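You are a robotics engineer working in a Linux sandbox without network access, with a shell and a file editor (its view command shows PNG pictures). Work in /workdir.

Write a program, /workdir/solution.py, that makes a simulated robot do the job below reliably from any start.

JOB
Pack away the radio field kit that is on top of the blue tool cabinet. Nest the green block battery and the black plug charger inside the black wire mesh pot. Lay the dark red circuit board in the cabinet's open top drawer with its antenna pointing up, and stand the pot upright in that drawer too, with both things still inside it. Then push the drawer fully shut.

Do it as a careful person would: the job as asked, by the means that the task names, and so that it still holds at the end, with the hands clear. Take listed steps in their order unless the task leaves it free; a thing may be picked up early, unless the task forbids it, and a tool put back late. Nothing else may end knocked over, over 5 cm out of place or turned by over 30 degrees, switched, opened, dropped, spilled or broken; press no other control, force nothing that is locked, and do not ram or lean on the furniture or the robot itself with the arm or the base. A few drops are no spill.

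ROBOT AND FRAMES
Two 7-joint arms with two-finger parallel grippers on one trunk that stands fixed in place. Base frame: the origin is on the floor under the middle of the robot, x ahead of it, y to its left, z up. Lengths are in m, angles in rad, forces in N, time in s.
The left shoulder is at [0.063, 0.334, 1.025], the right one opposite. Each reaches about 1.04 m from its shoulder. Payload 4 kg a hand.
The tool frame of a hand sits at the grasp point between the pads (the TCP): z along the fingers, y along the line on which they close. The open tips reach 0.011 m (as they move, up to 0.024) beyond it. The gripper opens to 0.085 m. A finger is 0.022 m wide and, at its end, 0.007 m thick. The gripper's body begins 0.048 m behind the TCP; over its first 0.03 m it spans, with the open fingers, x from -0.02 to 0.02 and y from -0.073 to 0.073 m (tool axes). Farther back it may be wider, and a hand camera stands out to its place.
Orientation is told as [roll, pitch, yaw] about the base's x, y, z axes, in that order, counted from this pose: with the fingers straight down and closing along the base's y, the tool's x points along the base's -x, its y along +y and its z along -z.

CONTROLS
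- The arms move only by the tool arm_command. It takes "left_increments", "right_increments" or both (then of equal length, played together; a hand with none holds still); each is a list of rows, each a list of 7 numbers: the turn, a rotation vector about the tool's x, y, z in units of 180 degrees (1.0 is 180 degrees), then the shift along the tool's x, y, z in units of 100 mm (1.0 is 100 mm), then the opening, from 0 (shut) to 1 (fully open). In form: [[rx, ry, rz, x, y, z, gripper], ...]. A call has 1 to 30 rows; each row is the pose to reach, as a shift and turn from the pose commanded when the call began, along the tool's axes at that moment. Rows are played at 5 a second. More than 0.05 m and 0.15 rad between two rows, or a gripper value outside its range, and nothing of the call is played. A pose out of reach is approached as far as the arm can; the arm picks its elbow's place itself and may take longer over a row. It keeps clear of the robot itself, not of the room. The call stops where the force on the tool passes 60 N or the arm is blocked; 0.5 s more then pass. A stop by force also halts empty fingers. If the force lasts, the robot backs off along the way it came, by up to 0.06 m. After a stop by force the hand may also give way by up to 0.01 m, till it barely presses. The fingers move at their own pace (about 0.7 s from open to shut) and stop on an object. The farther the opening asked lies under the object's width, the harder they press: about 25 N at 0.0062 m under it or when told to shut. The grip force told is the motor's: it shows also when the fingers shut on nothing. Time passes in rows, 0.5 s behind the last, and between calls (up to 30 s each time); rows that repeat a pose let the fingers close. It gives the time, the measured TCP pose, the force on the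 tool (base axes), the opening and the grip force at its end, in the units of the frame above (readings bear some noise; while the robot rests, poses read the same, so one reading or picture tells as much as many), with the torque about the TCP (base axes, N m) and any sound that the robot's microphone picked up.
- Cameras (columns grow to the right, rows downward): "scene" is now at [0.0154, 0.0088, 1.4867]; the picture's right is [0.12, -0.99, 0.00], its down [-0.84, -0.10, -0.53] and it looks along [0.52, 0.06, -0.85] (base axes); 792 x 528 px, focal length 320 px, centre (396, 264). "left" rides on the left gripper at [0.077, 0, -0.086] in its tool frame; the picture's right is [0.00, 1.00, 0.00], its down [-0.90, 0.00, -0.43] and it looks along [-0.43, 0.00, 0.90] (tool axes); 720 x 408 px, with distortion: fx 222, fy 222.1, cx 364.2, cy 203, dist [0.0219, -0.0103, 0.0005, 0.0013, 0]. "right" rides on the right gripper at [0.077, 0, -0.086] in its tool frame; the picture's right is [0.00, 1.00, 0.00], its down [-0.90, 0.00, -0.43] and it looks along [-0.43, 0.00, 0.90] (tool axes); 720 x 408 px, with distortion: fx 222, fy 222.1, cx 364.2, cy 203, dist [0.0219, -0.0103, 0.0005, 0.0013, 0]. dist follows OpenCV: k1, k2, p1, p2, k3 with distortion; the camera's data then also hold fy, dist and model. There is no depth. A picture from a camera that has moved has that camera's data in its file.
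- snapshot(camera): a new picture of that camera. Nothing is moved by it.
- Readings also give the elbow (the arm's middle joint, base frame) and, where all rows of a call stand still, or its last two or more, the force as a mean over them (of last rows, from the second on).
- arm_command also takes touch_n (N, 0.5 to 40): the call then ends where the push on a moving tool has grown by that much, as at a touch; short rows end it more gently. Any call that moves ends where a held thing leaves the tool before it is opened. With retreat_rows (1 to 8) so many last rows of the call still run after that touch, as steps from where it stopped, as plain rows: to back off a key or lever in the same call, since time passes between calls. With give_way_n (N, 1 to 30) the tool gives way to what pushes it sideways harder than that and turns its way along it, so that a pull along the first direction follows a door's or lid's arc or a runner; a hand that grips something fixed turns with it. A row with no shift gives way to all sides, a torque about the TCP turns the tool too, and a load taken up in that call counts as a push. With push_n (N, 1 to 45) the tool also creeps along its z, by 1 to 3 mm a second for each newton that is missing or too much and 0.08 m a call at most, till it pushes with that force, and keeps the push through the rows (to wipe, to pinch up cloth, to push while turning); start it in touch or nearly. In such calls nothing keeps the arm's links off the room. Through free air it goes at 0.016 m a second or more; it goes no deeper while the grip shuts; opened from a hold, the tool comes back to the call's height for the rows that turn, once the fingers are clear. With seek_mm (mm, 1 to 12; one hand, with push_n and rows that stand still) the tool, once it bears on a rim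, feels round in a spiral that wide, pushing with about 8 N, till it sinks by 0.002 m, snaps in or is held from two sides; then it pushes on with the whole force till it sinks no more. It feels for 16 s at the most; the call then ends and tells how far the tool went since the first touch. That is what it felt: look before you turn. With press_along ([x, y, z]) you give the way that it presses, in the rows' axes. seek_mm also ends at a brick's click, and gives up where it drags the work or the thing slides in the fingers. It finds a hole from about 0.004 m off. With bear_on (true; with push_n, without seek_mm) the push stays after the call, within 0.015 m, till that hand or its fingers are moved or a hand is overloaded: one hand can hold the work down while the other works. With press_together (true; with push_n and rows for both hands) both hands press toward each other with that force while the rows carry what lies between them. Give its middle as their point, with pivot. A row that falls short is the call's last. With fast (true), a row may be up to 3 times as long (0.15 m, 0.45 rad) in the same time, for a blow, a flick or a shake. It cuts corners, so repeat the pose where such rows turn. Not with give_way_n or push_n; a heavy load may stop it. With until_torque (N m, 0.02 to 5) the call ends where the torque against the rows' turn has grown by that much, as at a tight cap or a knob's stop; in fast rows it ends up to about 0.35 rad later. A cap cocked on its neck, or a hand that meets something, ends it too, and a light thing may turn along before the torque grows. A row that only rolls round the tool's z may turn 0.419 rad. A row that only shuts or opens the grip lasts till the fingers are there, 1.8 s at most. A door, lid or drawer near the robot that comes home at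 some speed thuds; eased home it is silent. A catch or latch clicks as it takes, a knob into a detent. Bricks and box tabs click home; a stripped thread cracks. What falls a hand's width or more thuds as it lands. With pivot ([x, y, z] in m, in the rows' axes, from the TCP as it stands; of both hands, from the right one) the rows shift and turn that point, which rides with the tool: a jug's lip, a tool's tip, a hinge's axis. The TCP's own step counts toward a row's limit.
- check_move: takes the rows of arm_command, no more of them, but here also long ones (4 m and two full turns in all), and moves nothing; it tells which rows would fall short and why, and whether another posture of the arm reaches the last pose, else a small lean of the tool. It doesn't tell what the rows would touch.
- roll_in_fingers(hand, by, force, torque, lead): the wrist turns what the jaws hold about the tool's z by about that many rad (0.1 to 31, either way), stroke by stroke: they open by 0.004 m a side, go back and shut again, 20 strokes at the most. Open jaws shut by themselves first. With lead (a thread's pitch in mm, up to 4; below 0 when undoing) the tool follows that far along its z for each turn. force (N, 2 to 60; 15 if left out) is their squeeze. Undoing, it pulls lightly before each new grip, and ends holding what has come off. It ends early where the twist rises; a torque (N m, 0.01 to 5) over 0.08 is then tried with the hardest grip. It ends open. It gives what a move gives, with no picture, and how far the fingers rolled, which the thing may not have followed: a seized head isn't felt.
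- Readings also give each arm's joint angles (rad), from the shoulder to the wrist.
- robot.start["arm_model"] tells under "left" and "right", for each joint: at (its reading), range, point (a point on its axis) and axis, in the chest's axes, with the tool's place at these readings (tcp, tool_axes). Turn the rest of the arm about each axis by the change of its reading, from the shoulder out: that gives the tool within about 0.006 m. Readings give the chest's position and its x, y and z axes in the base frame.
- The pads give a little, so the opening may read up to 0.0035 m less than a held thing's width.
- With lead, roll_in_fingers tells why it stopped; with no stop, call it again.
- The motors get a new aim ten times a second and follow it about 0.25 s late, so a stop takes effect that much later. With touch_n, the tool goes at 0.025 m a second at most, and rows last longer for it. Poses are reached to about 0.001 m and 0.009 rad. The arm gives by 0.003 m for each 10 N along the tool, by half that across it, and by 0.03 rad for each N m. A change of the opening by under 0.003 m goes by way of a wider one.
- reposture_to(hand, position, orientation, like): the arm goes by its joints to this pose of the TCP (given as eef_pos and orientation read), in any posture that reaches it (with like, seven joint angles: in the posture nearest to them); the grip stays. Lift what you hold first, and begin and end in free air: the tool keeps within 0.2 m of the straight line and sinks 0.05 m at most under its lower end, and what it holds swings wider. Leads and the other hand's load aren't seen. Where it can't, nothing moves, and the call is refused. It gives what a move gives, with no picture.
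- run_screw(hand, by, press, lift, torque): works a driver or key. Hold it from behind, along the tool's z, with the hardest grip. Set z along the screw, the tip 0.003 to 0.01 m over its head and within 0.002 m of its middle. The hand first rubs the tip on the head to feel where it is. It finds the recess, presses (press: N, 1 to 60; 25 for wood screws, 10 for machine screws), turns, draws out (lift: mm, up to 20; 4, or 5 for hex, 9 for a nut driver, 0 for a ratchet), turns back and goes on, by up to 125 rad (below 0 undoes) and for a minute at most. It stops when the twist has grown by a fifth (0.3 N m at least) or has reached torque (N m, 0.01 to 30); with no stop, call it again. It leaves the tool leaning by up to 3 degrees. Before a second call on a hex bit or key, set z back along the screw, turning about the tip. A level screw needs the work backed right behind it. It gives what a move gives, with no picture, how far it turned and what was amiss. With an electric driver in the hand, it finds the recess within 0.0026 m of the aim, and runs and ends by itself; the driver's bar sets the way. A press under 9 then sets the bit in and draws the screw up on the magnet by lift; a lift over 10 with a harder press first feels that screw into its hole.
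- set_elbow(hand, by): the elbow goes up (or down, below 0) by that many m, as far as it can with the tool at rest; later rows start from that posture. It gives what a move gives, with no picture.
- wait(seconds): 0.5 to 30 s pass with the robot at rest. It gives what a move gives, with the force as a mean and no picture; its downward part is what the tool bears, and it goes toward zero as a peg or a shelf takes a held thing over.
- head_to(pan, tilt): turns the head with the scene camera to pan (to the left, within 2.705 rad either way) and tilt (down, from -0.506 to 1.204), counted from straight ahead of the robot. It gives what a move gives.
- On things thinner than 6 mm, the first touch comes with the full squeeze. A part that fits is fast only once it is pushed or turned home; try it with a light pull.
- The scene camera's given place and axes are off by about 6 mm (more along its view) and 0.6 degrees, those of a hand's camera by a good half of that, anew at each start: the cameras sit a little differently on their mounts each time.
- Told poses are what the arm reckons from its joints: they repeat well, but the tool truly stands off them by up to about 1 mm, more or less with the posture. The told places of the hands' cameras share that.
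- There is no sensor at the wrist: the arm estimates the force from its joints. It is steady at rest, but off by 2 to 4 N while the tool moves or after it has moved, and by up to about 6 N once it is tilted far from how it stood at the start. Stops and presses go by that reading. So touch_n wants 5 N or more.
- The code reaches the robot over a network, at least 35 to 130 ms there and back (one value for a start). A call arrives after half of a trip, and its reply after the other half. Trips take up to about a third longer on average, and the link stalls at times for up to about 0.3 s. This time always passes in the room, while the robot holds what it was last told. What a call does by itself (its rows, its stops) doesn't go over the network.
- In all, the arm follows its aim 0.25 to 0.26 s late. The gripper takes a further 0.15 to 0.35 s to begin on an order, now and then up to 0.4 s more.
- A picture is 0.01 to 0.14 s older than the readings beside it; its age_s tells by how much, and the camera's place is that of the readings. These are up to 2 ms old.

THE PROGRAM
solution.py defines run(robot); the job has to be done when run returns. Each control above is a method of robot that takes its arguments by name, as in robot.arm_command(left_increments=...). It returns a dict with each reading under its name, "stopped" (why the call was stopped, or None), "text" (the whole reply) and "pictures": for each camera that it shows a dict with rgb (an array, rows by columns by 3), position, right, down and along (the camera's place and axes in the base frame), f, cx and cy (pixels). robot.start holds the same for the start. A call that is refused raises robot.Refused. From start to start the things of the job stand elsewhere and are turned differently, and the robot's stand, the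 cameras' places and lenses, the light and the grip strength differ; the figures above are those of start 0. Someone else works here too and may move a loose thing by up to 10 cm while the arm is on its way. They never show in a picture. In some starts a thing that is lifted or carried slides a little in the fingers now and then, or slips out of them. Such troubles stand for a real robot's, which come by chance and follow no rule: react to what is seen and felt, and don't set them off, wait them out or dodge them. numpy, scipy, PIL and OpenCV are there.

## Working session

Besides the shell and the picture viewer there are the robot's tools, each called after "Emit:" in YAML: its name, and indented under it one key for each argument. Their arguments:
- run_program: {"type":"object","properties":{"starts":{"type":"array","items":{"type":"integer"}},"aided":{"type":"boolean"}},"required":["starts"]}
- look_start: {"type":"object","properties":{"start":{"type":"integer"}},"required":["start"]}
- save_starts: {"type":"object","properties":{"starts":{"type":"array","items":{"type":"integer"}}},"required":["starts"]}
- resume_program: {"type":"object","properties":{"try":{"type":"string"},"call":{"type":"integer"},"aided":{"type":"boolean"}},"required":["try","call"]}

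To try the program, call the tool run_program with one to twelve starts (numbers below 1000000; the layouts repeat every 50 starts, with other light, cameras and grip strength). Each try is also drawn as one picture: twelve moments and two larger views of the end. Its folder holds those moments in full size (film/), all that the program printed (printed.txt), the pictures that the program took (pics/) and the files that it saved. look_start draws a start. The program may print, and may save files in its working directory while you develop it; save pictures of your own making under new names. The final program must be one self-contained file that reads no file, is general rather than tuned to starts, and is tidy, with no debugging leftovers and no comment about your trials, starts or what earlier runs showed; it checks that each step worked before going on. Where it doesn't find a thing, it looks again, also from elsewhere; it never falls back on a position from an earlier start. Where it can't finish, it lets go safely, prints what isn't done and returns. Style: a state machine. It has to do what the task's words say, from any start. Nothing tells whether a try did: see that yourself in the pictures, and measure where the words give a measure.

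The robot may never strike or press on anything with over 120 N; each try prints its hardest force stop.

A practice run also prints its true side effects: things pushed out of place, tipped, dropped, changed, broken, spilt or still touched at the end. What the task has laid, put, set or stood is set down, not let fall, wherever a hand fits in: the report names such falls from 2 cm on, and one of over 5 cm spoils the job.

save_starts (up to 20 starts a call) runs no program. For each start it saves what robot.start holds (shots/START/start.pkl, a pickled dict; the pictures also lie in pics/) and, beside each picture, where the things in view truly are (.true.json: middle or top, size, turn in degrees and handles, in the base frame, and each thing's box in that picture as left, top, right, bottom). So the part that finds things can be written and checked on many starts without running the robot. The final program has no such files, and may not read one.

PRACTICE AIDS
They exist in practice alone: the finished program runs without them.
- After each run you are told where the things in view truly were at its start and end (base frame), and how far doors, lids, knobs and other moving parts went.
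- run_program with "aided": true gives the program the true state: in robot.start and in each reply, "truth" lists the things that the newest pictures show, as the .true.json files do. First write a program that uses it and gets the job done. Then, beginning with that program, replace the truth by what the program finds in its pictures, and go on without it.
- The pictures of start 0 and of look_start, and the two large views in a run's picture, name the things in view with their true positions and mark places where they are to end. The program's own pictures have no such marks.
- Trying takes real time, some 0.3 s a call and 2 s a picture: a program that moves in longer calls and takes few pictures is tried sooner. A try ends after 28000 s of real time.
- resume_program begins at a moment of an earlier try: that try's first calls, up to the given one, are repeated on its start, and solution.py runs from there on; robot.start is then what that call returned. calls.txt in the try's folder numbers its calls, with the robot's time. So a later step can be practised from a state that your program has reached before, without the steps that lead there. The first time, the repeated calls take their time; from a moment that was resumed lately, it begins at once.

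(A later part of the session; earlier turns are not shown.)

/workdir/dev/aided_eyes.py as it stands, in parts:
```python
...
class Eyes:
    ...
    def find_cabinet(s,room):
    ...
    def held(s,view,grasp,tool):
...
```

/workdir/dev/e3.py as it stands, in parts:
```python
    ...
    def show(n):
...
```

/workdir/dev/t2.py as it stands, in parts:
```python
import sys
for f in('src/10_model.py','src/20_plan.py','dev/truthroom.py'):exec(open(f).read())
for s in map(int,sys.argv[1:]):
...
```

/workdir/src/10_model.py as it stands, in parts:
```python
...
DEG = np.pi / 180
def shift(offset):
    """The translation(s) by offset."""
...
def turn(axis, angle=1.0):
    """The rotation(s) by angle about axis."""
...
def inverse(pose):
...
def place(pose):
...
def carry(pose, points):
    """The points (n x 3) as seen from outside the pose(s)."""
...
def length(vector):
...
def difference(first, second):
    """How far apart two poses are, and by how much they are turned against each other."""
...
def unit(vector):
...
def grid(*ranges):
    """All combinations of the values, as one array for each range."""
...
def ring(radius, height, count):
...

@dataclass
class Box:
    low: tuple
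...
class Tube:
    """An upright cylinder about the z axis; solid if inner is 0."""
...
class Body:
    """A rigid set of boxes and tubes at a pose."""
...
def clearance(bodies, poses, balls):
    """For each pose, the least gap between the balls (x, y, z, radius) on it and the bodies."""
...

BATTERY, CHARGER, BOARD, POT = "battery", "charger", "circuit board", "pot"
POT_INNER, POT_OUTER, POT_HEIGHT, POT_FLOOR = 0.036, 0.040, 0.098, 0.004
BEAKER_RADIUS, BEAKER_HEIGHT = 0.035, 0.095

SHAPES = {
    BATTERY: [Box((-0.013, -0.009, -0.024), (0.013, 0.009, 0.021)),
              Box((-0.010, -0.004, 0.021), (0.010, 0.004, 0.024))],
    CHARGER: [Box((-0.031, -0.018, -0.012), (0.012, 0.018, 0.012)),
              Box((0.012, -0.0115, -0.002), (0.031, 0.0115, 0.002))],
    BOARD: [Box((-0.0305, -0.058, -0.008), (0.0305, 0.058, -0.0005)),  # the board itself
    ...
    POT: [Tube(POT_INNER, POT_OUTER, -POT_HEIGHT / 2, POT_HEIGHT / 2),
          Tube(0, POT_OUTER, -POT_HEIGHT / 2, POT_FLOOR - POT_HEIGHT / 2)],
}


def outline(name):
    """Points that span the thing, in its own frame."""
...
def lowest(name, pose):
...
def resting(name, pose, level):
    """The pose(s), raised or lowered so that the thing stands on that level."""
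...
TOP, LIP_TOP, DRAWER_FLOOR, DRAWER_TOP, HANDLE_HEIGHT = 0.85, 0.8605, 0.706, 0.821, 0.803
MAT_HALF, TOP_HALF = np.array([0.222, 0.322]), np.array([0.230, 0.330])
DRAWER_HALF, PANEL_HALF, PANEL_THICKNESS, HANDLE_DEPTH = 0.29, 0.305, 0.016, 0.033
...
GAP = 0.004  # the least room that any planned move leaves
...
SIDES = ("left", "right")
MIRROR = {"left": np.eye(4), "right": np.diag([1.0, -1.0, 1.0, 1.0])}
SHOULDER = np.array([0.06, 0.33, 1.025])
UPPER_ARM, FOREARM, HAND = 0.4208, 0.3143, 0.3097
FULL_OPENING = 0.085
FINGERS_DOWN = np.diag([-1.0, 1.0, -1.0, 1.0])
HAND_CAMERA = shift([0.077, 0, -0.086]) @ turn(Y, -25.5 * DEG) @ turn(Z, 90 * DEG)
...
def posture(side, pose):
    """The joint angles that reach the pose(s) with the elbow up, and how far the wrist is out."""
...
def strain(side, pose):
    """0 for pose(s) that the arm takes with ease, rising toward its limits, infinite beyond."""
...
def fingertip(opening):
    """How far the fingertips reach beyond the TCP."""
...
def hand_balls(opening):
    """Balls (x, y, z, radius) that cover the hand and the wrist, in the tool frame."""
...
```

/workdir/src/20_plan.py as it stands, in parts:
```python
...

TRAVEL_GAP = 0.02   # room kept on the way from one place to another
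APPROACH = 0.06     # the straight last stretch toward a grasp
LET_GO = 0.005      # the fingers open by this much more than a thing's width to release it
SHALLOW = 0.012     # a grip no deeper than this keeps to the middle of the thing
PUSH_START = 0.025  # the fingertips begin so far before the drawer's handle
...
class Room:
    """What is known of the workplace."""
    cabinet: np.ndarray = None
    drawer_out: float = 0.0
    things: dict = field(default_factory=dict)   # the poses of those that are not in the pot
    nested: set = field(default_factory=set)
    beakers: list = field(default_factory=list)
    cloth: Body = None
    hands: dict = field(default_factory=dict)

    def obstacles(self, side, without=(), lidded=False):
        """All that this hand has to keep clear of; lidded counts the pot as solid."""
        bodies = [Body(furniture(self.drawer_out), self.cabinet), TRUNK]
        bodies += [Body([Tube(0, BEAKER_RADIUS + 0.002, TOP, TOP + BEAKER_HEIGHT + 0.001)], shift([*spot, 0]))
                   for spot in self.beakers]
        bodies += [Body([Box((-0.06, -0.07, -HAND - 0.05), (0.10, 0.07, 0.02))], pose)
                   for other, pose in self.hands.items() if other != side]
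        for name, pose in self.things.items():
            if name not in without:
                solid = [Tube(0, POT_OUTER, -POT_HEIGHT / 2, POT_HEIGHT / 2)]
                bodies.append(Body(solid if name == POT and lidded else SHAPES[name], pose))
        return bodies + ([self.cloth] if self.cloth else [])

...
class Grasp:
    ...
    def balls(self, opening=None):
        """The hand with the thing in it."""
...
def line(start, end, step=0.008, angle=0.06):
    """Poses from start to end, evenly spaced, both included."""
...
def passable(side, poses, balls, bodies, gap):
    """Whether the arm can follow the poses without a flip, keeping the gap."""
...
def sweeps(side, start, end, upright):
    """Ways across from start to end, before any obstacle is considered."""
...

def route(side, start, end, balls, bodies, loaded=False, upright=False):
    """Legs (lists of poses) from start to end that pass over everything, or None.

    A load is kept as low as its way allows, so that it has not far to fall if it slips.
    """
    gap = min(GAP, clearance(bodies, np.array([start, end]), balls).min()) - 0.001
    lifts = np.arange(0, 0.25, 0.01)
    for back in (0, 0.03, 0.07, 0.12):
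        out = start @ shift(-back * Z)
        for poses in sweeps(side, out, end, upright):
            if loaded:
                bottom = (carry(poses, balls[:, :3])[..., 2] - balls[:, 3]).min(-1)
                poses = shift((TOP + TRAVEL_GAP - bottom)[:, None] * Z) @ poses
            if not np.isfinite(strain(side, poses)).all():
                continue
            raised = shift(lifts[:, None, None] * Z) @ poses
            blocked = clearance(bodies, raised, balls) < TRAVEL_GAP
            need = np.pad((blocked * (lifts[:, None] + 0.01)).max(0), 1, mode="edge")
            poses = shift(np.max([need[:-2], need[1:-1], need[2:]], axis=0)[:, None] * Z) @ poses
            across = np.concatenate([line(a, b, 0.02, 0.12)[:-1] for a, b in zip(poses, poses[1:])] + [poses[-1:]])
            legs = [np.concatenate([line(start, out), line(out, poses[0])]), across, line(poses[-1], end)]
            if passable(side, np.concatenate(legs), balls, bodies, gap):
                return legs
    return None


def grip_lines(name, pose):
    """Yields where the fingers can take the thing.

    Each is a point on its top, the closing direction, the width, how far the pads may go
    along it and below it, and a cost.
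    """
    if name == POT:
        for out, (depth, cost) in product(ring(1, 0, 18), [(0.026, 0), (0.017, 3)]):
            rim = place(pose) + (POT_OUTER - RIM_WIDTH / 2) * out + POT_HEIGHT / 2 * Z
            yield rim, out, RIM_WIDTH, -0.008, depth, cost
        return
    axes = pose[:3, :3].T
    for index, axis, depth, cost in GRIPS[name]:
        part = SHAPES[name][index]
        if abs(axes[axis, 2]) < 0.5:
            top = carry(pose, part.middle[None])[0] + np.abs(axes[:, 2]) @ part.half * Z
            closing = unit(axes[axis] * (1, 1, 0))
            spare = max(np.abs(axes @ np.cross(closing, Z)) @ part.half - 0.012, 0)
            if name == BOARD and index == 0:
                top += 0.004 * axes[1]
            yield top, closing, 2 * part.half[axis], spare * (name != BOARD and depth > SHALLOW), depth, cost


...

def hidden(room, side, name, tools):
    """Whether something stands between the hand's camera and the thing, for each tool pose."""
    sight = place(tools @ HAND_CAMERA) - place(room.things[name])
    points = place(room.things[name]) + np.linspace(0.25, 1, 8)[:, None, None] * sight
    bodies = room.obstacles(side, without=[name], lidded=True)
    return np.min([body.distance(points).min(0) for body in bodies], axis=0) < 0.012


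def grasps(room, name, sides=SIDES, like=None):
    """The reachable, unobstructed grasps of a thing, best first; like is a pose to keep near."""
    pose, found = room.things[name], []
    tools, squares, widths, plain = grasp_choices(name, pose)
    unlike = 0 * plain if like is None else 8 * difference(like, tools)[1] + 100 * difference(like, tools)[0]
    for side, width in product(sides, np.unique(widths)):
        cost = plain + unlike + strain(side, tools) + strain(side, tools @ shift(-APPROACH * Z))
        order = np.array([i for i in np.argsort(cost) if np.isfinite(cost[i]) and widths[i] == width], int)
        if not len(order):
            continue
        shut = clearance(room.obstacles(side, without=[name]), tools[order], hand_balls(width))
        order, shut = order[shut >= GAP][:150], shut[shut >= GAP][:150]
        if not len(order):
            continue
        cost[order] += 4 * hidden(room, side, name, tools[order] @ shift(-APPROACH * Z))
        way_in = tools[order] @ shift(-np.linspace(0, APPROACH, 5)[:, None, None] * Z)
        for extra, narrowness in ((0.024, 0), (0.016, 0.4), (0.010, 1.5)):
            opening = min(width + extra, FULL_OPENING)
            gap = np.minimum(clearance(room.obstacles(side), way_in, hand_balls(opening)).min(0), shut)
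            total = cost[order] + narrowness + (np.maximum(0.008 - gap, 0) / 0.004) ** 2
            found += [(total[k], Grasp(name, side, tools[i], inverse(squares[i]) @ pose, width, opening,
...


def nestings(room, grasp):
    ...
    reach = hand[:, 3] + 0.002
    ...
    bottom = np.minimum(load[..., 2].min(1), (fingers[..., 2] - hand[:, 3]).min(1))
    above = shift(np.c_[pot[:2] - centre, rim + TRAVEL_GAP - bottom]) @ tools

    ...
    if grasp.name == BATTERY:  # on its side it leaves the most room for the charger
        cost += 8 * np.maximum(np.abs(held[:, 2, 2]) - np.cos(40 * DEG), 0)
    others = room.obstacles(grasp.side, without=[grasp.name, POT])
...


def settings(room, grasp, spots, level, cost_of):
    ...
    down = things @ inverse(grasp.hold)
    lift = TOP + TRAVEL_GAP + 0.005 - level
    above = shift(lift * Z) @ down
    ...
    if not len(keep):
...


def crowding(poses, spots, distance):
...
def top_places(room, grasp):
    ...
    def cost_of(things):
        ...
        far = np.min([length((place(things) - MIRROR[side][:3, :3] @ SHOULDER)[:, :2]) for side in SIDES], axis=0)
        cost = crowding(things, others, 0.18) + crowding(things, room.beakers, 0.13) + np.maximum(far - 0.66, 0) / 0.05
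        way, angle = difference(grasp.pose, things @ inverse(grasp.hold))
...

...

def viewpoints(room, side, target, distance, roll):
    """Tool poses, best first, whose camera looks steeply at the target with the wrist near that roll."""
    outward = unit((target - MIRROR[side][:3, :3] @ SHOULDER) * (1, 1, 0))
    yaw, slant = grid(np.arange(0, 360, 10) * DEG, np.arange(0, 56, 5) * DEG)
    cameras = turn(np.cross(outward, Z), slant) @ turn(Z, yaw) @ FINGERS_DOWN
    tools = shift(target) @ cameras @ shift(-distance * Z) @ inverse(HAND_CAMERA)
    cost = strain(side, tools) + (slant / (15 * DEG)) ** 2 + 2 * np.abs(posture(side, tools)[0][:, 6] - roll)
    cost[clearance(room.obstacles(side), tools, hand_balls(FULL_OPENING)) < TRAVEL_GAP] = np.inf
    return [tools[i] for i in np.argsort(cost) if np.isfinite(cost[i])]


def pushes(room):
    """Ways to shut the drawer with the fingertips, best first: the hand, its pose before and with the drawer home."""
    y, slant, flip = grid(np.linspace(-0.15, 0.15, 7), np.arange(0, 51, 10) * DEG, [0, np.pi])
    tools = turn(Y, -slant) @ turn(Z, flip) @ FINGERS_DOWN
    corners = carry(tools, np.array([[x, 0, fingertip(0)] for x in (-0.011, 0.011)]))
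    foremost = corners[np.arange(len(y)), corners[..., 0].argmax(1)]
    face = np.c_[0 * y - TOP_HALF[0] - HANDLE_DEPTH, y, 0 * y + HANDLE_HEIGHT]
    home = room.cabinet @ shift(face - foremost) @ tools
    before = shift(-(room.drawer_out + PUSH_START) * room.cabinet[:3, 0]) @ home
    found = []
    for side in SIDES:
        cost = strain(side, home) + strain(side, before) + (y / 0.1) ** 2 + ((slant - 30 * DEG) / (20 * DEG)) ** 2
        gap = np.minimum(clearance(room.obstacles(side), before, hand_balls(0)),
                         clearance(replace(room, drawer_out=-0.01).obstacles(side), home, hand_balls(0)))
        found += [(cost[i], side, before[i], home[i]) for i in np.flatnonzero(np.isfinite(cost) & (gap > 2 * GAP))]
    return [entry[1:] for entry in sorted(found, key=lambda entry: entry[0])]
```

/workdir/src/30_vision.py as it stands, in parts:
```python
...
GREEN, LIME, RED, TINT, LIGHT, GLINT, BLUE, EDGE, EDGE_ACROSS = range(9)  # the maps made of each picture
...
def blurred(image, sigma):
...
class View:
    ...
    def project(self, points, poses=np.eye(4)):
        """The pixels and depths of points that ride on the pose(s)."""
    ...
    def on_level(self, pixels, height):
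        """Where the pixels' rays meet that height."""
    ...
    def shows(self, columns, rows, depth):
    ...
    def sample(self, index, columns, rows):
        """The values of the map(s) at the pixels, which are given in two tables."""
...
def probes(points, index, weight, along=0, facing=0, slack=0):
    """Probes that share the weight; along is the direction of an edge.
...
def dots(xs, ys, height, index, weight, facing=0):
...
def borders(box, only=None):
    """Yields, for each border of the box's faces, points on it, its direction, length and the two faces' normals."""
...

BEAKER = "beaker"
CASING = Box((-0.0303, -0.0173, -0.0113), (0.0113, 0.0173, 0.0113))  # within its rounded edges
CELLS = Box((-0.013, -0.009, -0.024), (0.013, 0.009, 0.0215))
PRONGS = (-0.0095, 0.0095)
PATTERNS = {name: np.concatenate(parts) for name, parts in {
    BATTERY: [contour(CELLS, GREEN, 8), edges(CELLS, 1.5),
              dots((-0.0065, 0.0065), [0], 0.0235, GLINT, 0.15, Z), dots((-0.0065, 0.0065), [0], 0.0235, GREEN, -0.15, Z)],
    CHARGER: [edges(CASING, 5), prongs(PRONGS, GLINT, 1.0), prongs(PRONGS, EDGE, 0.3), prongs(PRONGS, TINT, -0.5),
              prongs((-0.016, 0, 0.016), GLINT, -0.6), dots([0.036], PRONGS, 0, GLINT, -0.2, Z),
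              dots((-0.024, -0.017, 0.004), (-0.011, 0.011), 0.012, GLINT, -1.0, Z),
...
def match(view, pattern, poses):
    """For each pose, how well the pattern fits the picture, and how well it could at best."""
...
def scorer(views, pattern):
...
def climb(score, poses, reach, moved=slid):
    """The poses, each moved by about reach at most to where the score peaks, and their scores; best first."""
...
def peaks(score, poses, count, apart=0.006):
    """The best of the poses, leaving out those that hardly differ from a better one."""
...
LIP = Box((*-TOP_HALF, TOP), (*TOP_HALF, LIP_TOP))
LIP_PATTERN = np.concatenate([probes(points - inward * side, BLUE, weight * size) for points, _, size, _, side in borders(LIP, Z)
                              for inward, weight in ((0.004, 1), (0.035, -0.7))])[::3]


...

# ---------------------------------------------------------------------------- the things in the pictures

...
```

```bash
cd /workdir && python3 - <<'E'
s=open('src/30_vision.py').read()
s=s[:s.index('# ---------------------------------------------------------------------------- the things in the pictures')]
s=s.replace('''LIP_PATTERN = np.concatenate([probes(points - inward * side, BLUE, weight * size) for points, _, size, _, side in borders(LIP, Z)
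                              for inward, weight in ((0.004, 1), (0.035, -0.7))])[::3]
''','''LIP_PATTERN = np.concatenate([probes(points[::3] - inward * side, BLUE, weight * size)
                              for points, _, size, _, side in borders(LIP, Z)
                              for inward, weight in ((0.004, 1), (0.035, -0.7))])
ALONG_HANDLE = np.linspace(-0.27, 0.27, 15)
HANDLE_PATTERN = np.concatenate([dots(np.array(xs) - TOP_HALF[0], ALONG_HANDLE, 0.817, index, weight) for xs, index, weight in (
    ((-0.030, -0.017, -0.004), LIGHT, 1.5), ((-0.030, -0.017, -0.004), TINT, -1.5), ((-0.036, -0.040), LIGHT, -1.0),
    ((-HANDLE_DEPTH,), EDGE, 0.0), ((0.003, 0.010), TINT, 0.5))])
''').replace('''    ((-HANDLE_DEPTH,), EDGE, 0.0), ((0.003''','''    ((0.003''')
s+='''def find_cabinet(views, near, reach, step):
    """The cabinet's pose, sought that far around a place, or None."""
    x, y = grid(*[np.arange(-reach, reach, step)] * 2)
    score = scorer(views, LIP_PATTERN)
    poses, scores = climb(score, peaks(score, shift(np.c_[x, y, 0 * x]) @ near, 8, 0.02), np.array([2 * step, 2 * step, 0.05]))
    return poses[0] if scores[0] > 0.1 * len(views) else None


def find_drawer(views, cabinet):
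    """How far the top drawer is out, or None."""
    outs = np.arange(-0.01, 0.38, 0.0005)
    score, best = sum(match(view, HANDLE_PATTERN, cabinet @ shift(-outs[:, None] * X)) for view in views)
    return outs[score.argmax()] if score.max() > 0.15 * max(best[score.argmax()], 1) else None


def find_cloth(views, cabinet):
    """The patch of the mat that the blue cloth covers, or None."""
    x, y = np.meshgrid(*[np.arange(-half + 0.02, half - 0.02, 0.003) for half in MAT_HALF])
    votes = 0
    for view in views:
        pixels, depth = view.project(np.stack([x, y, 0 * x + TOP + CLOTH_THICKNESS], -1), cabinet)
        pixels = np.moveaxis(pixels, -1, 0)
        votes += view.shows(*pixels, depth) * np.where(view.sample(BLUE, *pixels) > 0.2, 1, -1)
    count, labels, stats, _ = cv2.connectedComponentsWithStats(np.uint8(votes > 0))
    if count == 1 or stats[1:, cv2.CC_STAT_AREA].max() < 500:
        return None
    covered = labels == 1 + stats[1:, cv2.CC_STAT_AREA].argmax()
    middle, (long, wide), angle = cv2.minAreaRect(np.float32(np.c_[x[covered], y[covered]]))
    patch = Box((-long / 2, -wide / 2, 0), (long / 2, wide / 2, TOP + CLOTH_THICKNESS - 0.0015 - GAP))
    return Body([patch], cabinet @ shift([*middle, 0]) @ turn(Z, angle * DEG))


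# ---------------------------------------------------------------------------- the things in the pictures

# The map in which a thing stands out, and its points that do.
ANCHORS = {BATTERY: (GREEN, [(0, 0, -0.012), (0, 0, 0), (0, 0, 0.012)]),
           CHARGER: (GLINT, [(0.022, y, 0) for y in PRONGS]), BOARD: (LIME, [(0.0505, -0.0275, 0.013)])}
# The ways it can lie.
RESTS = {BATTERY: [np.eye(4), turn(X, 90 * DEG), turn(Y, 90 * DEG)],
         CHARGER: [np.eye(4), turn(X, 90 * DEG), turn(Y, -90 * DEG)], BOARD: [np.eye(4)]}
# The share of a perfect fit that something else may reach by chance.
CHANCE = {BATTERY: 0.28, CHARGER: 0.27, BOARD: 0.25, POT: 0.38, BEAKER: 0.35}
SURE = 0.5  # evidence beyond doubt


def spots(view, index):
    """The pixels at which the map has a peak, the highest first."""
    smooth = blurred(view.maps[index], 1.0 if index == GLINT else 3.0)
    rows, columns = np.nonzero((smooth == cv2.dilate(smooth, np.ones((7, 7)))) & (smooth > 0.12) & (view.free > 1))
    return np.c_[columns, rows][np.argsort(-smooth[rows, columns])]


def guesses(views, name, level, possible):
    """Poses on that level at which the thing may be; possible is a test for its place."""
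    if name in (POT, BEAKER):
        x, y = grid(np.arange(0.2, 1.4, 0.005), np.arange(-0.6, 0.6, 0.005))
        places = np.c_[x, y, 0 * x + level + (POT_HEIGHT if name == POT else BEAKER_HEIGHT) / 2]
        return shift(places[possible(places)])
    index, anchors = ANCHORS[name]
    found = []
    for view in views:
        pixels = spots(view, index)
        for rest, anchor in product(RESTS[name], np.array(anchors, float)):
            turned = resting(name, turn(Z, np.arange(0, 360, 10) * DEG) @ rest, level)
            offsets = carry(turned, anchor[None])[:, 0]
            poses = shift(view.on_level(pixels, offsets[0, 2])[:, None] - offsets) @ turned
            within = possible(place(poses))
            found.append(poses[within & (np.cumsum(within.any(1)) <= 70)[:, None]])
    return np.concatenate(found)


def evidence(views, name):
    """A score for poses of the thing: above 0 where the pictures speak for it, below where against."""
    return lambda poses: sum((1, -CHANCE[name]) @ match(view, PATTERNS[name], poses) for view in views)


def refine(views, name, poses, reach):
    return climb(evidence(views, name), poses, np.array([reach, reach, 0 if name in (POT, BEAKER) else 40 * reach]))


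def locate(room, views, name, near=None):
    """The thing's pose on the mat or in the drawer, and the evidence for it; near narrows the search."""
    others = [Body(SOLIDS[other], pose) for other, pose in room.things.items() if other != name]
    others += [Body(SOLIDS[BEAKER], shift([*spot, TOP + BEAKER_HEIGHT / 2])) for spot in room.beakers]
    found = [(None, 0.0)]
    for level in (TOP, DRAWER_FLOOR):
        def possible(places):
            feet = places * (1, 1, 0) + (level + 0.008) * Z
            good = room.level_under(places) == level
            if near is not None:
                good &= length((places - near)[..., :2]) < 0.14
            return np.all([good] + [body.distance(feet) > 0.008 for body in others], axis=0)

        poses = guesses(views, name, level, possible)
        if len(poses):
            poses, scores = refine(views, name, peaks(evidence(views, name), poses, 30), 0.01)
            found += [(poses[i], scores[i]) for i in np.flatnonzero(possible(place(poses)))]
    pose, score = max(found, key=lambda entry: entry[1])
    if pose is not None and room.on_cloth(place(pose)):
        pose = refine(views, name, shift([CLOTH_THICKNESS * Z]) @ pose, 0.004)[0][0]
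    return pose, score


def fit_at(view, name, pose):
    """How well the thing fits the picture within a few mm of the pose, or None if too little of it could show."""
    score, best = match(view, PATTERNS[name], refine([view], name, pose[None], 0.004)[0])[:, 0]
    return score / best if best > 0.3 else None


def pot_contents(view, pot):
    """What a look into the pot shows: the battery by its green, the charger by edges across the rest of the floor."""
    floor = view.free > 1
    for radius, height in ((POT_INNER - 0.006, POT_FLOOR - POT_HEIGHT / 2), (POT_INNER - 0.003, POT_HEIGHT / 2)):
        corners = view.project(ring(radius, height, 24), pot)[0].round().astype(np.int32)
        floor &= cv2.fillConvexPoly(np.zeros(floor.shape, np.uint8), corners, 1) > 0
    green = view.maps[GREEN] > 0.35
    rest = floor & (cv2.distanceTransform(np.uint8(~green), cv2.DIST_L2, 3) > 9)
    crossed = rest & (np.hypot(*view.maps[EDGE:]) > 0.45)
    shown = {BATTERY: (green & floor).sum() > 0.04 * floor.sum(), CHARGER: crossed.sum() > 0.15 * rest.sum()}
    return {name for name in shown if shown[name]}
'''
s=s.replace('BEAKER = "beaker"\n','')
open('src/30_vision.py','w').write(s)

s=open('src/10_model.py').read()
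s=s.replace('''BATTERY, CHARGER, BOARD, POT = "battery", "charger", "circuit board", "pot"''','''BATTERY, CHARGER, BOARD, POT, BEAKER = "battery", "charger", "circuit board", "pot", "beaker"''')
s=s.replace("BEAKER_RADIUS, BEAKER_HEIGHT = 0.035, 0.095","BEAKER_RADIUS, BEAKER_HEIGHT = 0.037, 0.096  # with its spout\nCLOTH_THICKNESS = 0.004")
s=s.replace('''          Tube(0, POT_OUTER, -POT_HEIGHT / 2, POT_FLOOR - POT_HEIGHT / 2)],
}
''','''          Tube(0, POT_OUTER, -POT_HEIGHT / 2, POT_FLOOR - POT_HEIGHT / 2)],
}
SOLIDS = {**SHAPES, POT: [Tube(0, POT_OUTER, -POT_HEIGHT / 2, POT_HEIGHT / 2)],
          BEAKER: [Tube(0, BEAKER_RADIUS, -BEAKER_HEIGHT / 2, BEAKER_HEIGHT / 2)]}
''')
open('src/10_model.py','w').write(s)

s=open('src/30_vision.py').read()
s=s.replace('''    others = [Body(SOLIDS[other], pose) for other, pose in room.things.items() if other != name]
    others += [Body(SOLIDS[BEAKER], shift([*spot, TOP + BEAKER_HEIGHT / 2])) for spot in room.beakers]
''','''    others = [Body(SOLIDS[other], pose) for other, pose in room.things.items() if other != name]
    others += [Body(SOLIDS[BEAKER], pose) for pose in room.beakers]
''')
open('src/30_vision.py','w').write(s)

s=open('src/20_plan.py').read()
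s=s.replace('''TRAVEL_GAP = 0.02   # room kept on the way from one place to another
''','''TRAVEL_GAP = 0.02   # room kept on the way from one place to another
LOAD_GAP = 0.03     # the same for a hand with a load, which may slide in the fingers
''')
s=s.replace('''    beakers: list = field(default_factory=list)
''','''    beakers: list = field(default_factory=list)  # their poses
''')
a=s.index("        bodies += [Body([Tube(0, BEAKER_RADIUS + 0.002");b=s.index("@dataclass\nclass Grasp")
s=s[:a]+'''        bodies += [Body(SOLIDS[BEAKER], pose) for pose in self.beakers]
        bodies += [Body([Box((-0.06, -0.07, -HAND - 0.05), (0.10, 0.07, 0.02))], pose)
                   for other, pose in self.hands.items() if other != side]
        bodies += [Body((SOLIDS if lidded else SHAPES)[name], pose)
                   for name, pose in self.things.items() if name not in without]
        return bodies + ([self.cloth] if self.cloth else [])

    def level_under(self, places):
        """The height of the mat or of the open drawer's floor under the place(s), elsewhere 0."""
        x, y, _ = np.moveaxis((places - place(self.cabinet)) @ self.cabinet[:3, :3], -1, 0)
        on_mat = (np.abs(x) < MAT_HALF[0]) & (np.abs(y) < MAT_HALF[1])
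        in_drawer = (x < -TOP_HALF[0]) & (x > PANEL_THICKNESS - TOP_HALF[0] - self.drawer_out) & (np.abs(y) < DRAWER_HALF)
        return on_mat * TOP + in_drawer * DRAWER_FLOOR

    def on_cloth(self, point):
        return self.cloth is not None and self.cloth.distance(point * (1, 1, 0) + 0.5 * Z) < -0.01

    def in_drawer(self, name):
        return name in self.things and abs(lowest(name, self.things[name]) - DRAWER_FLOOR) < 0.01


'''+s[b:]
a=s.index("def route(");b=s.index("def grip_lines")
s=s[:a]+'''def leads(side, pose, balls, bodies, gap):
    """Short, clear ways out from the pose: up, then back along the fingers."""
    ways = []
    for up, back in ((0, 0), (0, 0.035), (0, 0.08), (0.025, 0.035), (0.025, 0.08), (0, 0.13), (0.05, 0.08)):
        corner = shift(up * Z) @ pose
        ways.append(np.concatenate([line(pose, corner), line(corner, corner @ shift(-back * Z))]))
    return [way for way in ways if passable(side, way, balls, bodies, gap)]


def raised(poses, balls, bodies, gap):
    """The way through the poses, lifted wherever that is needed to keep the gap."""
    lifts = np.arange(0, 0.25, 0.01)
    blocked = clearance(bodies, shift(lifts[:, None, None] * Z) @ poses, balls) < gap
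    need = np.pad((blocked * (lifts[:, None] + 0.01)).max(0), 1, mode="edge")
    poses = shift(np.max([need[:-2], need[1:-1], need[2:]], axis=0)[:, None] * Z) @ poses
    return np.concatenate([line(a, b, 0.02, 0.12)[:-1] for a, b in zip(poses, poses[1:])] + [poses[-1:]])


def route(side, start, end, balls, bodies, loaded=False, upright=False):
    """Legs (lists of poses) from start to end that pass over everything, or None.

    An empty hand keeps high. A load is kept as low as its way allows, so that it has not far to fall if it slips.
    """
    gap = min(GAP, clearance(bodies, np.array([start, end]), balls).min()) - 0.001
    distance, angle = difference(start, end)
    if distance < 0.03 and angle < 0.4 and passable(side, line(start, end), balls, bodies, gap):
        return [start[None], line(start, end), end[None]]
    exits, entries = leads(side, start, balls, bodies, gap), leads(side, end, balls, bodies, gap)[:3]
    for height, room in [(LOAD_GAP, LOAD_GAP) if loaded else (POT_HEIGHT + 0.01, TRAVEL_GAP), (0.015, 0.012)]:
        for into, out in product(entries, exits):
            for poses in sweeps(side, out[-1], into[-1], upright):
                lift = TOP + height - (carry(poses, balls[:, :3])[..., 2] - balls[:, 3]).min(-1)
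                poses = shift((lift if loaded else np.maximum(lift, 0))[:, None] * Z) @ poses
                if np.isfinite(strain(side, poses)).all():
                    across = raised(poses, balls, bodies, room)
                    legs = [np.concatenate([out, line(out[-1], across[0])]), across,
                            np.concatenate([line(across[-1], into[-1]), into[::-1]])]
                    if passable(side, np.concatenate(legs), balls, bodies, gap):
                        return legs
    return None


'''+s[b:]
s=s.replace('''def hidden(room, side, name, tools):
    """Whether something stands between the hand's camera and the thing, for each tool pose."""
    sight = place(tools @ HAND_CAMERA) - place(room.things[name])
    points = place(room.things[name]) + np.linspace(0.25, 1, 8)[:, None, None] * sight
    bodies = room.obstacles(side, without=[name], lidded=True)
    return np.min([body.distance(points).min(0) for body in bodies], axis=0) < 0.012
''','''def hidden(room, side, target, tools):
    """Whether something else stands between the hand's camera and the target, for each tool pose."""
    points = target + np.linspace(0.25, 1, 8)[:, None, None] * (place(tools @ HAND_CAMERA) - target)
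    bodies = [body for body in room.obstacles(side, lidded=True) if length(place(body.pose) - target) > 0.001]
    return np.min([body.distance(points).min(0) for body in bodies], axis=0) < 0.015
''')
s=s.replace("4 * hidden(room, side, name, tools[order]","2 * hidden(room, side, place(pose), tools[order]")
s=s.replace("rim + TRAVEL_GAP - bottom","rim + LOAD_GAP - bottom").replace("lift = TOP + TRAVEL_GAP + 0.005 - level","lift = TOP + LOAD_GAP + 0.005 - level")
s=s.replace('''        cost += 8 * np.maximum(np.abs(held[:, 2, 2]) - np.cos(40 * DEG), 0)''','''        cost += 7 * np.maximum(np.abs(held[:, 2, 2]) - np.cos(60 * DEG), 0)''')
s=s.replace("crowding(things, room.beakers, 0.13)","crowding(things, map(place, room.beakers), 0.13)")
a=s.index("def viewpoints(")
s=s[:a]+'''def viewpoints(room, side, target, distance, roll):
    """Tool poses, best first, whose camera looks steeply at the target from about that far, with the wrist near that roll."""
    outward = unit((target - MIRROR[side][:3, :3] @ SHOULDER) * (1, 1, 0))
    yaw, slant, farther = grid(np.arange(0, 360, 10) * DEG, np.arange(-15, 56, 5) * DEG, [0, 0.03, 0.06])
    cameras = turn(np.cross(outward, Z), slant) @ turn(Z, yaw) @ FINGERS_DOWN
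    tools = shift(target) @ cameras @ shift(-(distance + farther)[:, None] * Z) @ inverse(HAND_CAMERA)
    cost = (strain(side, tools) + (slant / (12 * DEG)) ** 2 + 2 * np.abs(posture(side, tools)[0][:, 6] - roll)
            + farther / 0.03 + 6 * hidden(room, side, target, tools))
    cost[clearance(room.obstacles(side), tools, hand_balls(FULL_OPENING)) < TRAVEL_GAP] = np.inf
    return [(cost[i], tools[i]) for i in np.argsort(cost) if np.isfinite(cost[i])]


def pushes(room):
    """Ways to shut the drawer with the fingertips, best first: the hand, its pose before and with the drawer home."""
    y, flip, first, last = grid(np.linspace(-0.2, 0.2, 9), [0, np.pi], *[np.arange(-20, 51, 10) * DEG] * 2)

    def touching(slant, out):
        tools = turn(Y, -slant) @ turn(Z, flip) @ FINGERS_DOWN
        corners = carry(tools, np.array([[x, 0, fingertip(0)] for x in (-0.011, 0.011)]))
        face = np.c_[0 * y - TOP_HALF[0] - HANDLE_DEPTH - out, y, 0 * y + HANDLE_HEIGHT]
        return room.cabinet @ shift(face - corners[np.arange(len(y)), corners[..., 0].argmax(1)]) @ tools

    before, home = touching(first, room.drawer_out + PUSH_START), touching(last, 0)
    found = []
    for side in SIDES:
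        cost = (strain(side, home) + strain(side, before) + (y / 0.1) ** 2
                + ((last - 30 * DEG) / (20 * DEG)) ** 2 + np.abs(last - first) / (10 * DEG))
        gap = np.minimum(clearance(room.obstacles(side), before, hand_balls(0)),
                         clearance(replace(room, drawer_out=-0.01).obstacles(side), home, hand_balls(0)))
        found += [(cost[i], side, before[i], home[i]) for i in np.flatnonzero(np.isfinite(cost) & (gap > 2 * GAP))]
    return [entry[1:] for entry in sorted(found, key=lambda entry: entry[0])]
'''
open('src/20_plan.py','w').write(s)
E
cat dev/truthroom.py dev/t2.py
```

```text
import json,pickle,time
NAMES={'block battery':BATTERY,'plug charger':CHARGER,'pen pot':POT,'dark red radio development board':BOARD}
def start_truth(s):
    T={}
    for c in ['scene','left','right']:
        for t in json.load(open(f'shots/{s}/pics/000_{c}.true.json'))['things']: T.setdefault(t['name'],t)
    return T
def room_of(T):
    o=T['top tool cabinet drawer inside']['top'];C=np.array([o[0]+0.21,o[1],0])
    r=Room(cabinet=shift(C),drawer_out=0.2,beakers=[C[:2]+(-0.026,0.2),C[:2]+(0.114,0.2)],cloth=Body([Box((-0.073,-0.272,0.8),(0.155,0.032,0.851))],shift(C)))
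    for k,n in NAMES.items():
        if k in T: r.things[n]=shift(T[k]['centre'])@turn(Z,T[k]['yaw']*DEG)
    r.hands={'left':shift([0.32,0.40,1.15])@turn(Z,np.pi)@FINGERS_DOWN,'right':shift([0.32,-0.32,1.15])@turn(Z,np.pi)@FINGERS_DOWN}
    return r
def tilt(p):return np.degrees(np.arccos(np.clip(-p[2,2],-1,1)))
import sys
for f in('src/10_model.py','src/20_plan.py','dev/truthroom.py'):exec(open(f).read())
for s in map(int,sys.argv[1:]):
    r=room_of(start_truth(s));out=f'{s:2d}';t0=time.time();moves=Counter()
    for n in(BATTERY,CHARGER,BOARD,POT):
      while True:
        p=next_plan(r,n,lambda k:moves[k]<2)
        if not p: out+=f' | {n[:3]} NONE';break
        g=p.grasp;H=p.down@g.hold
        out+=f' | {g.name[:3]} {g.side[0]} c{g.cost:.0f} t{tilt(g.pose):.0f} >c{p.cost:.0f} t{tilt(p.down):.0f}'
        if p.goal is top_places:
            moves[g.name]+=1;r.things[g.name]=H;out+=' MOVE'+str(np.round((place(H)-place(r.cabinet))[:2],2));continue
        if p.goal is nestings: del r.things[n];r.nested.add(n)
        else: r.things[n]=H
        break
    P=pushes(r)
    print(out,'| push',P[0][0][0] if P else None,'%.0f'%tilt(P[0][1]) if P else '','%.0fs'%(time.time()-t0),flush=True)
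```

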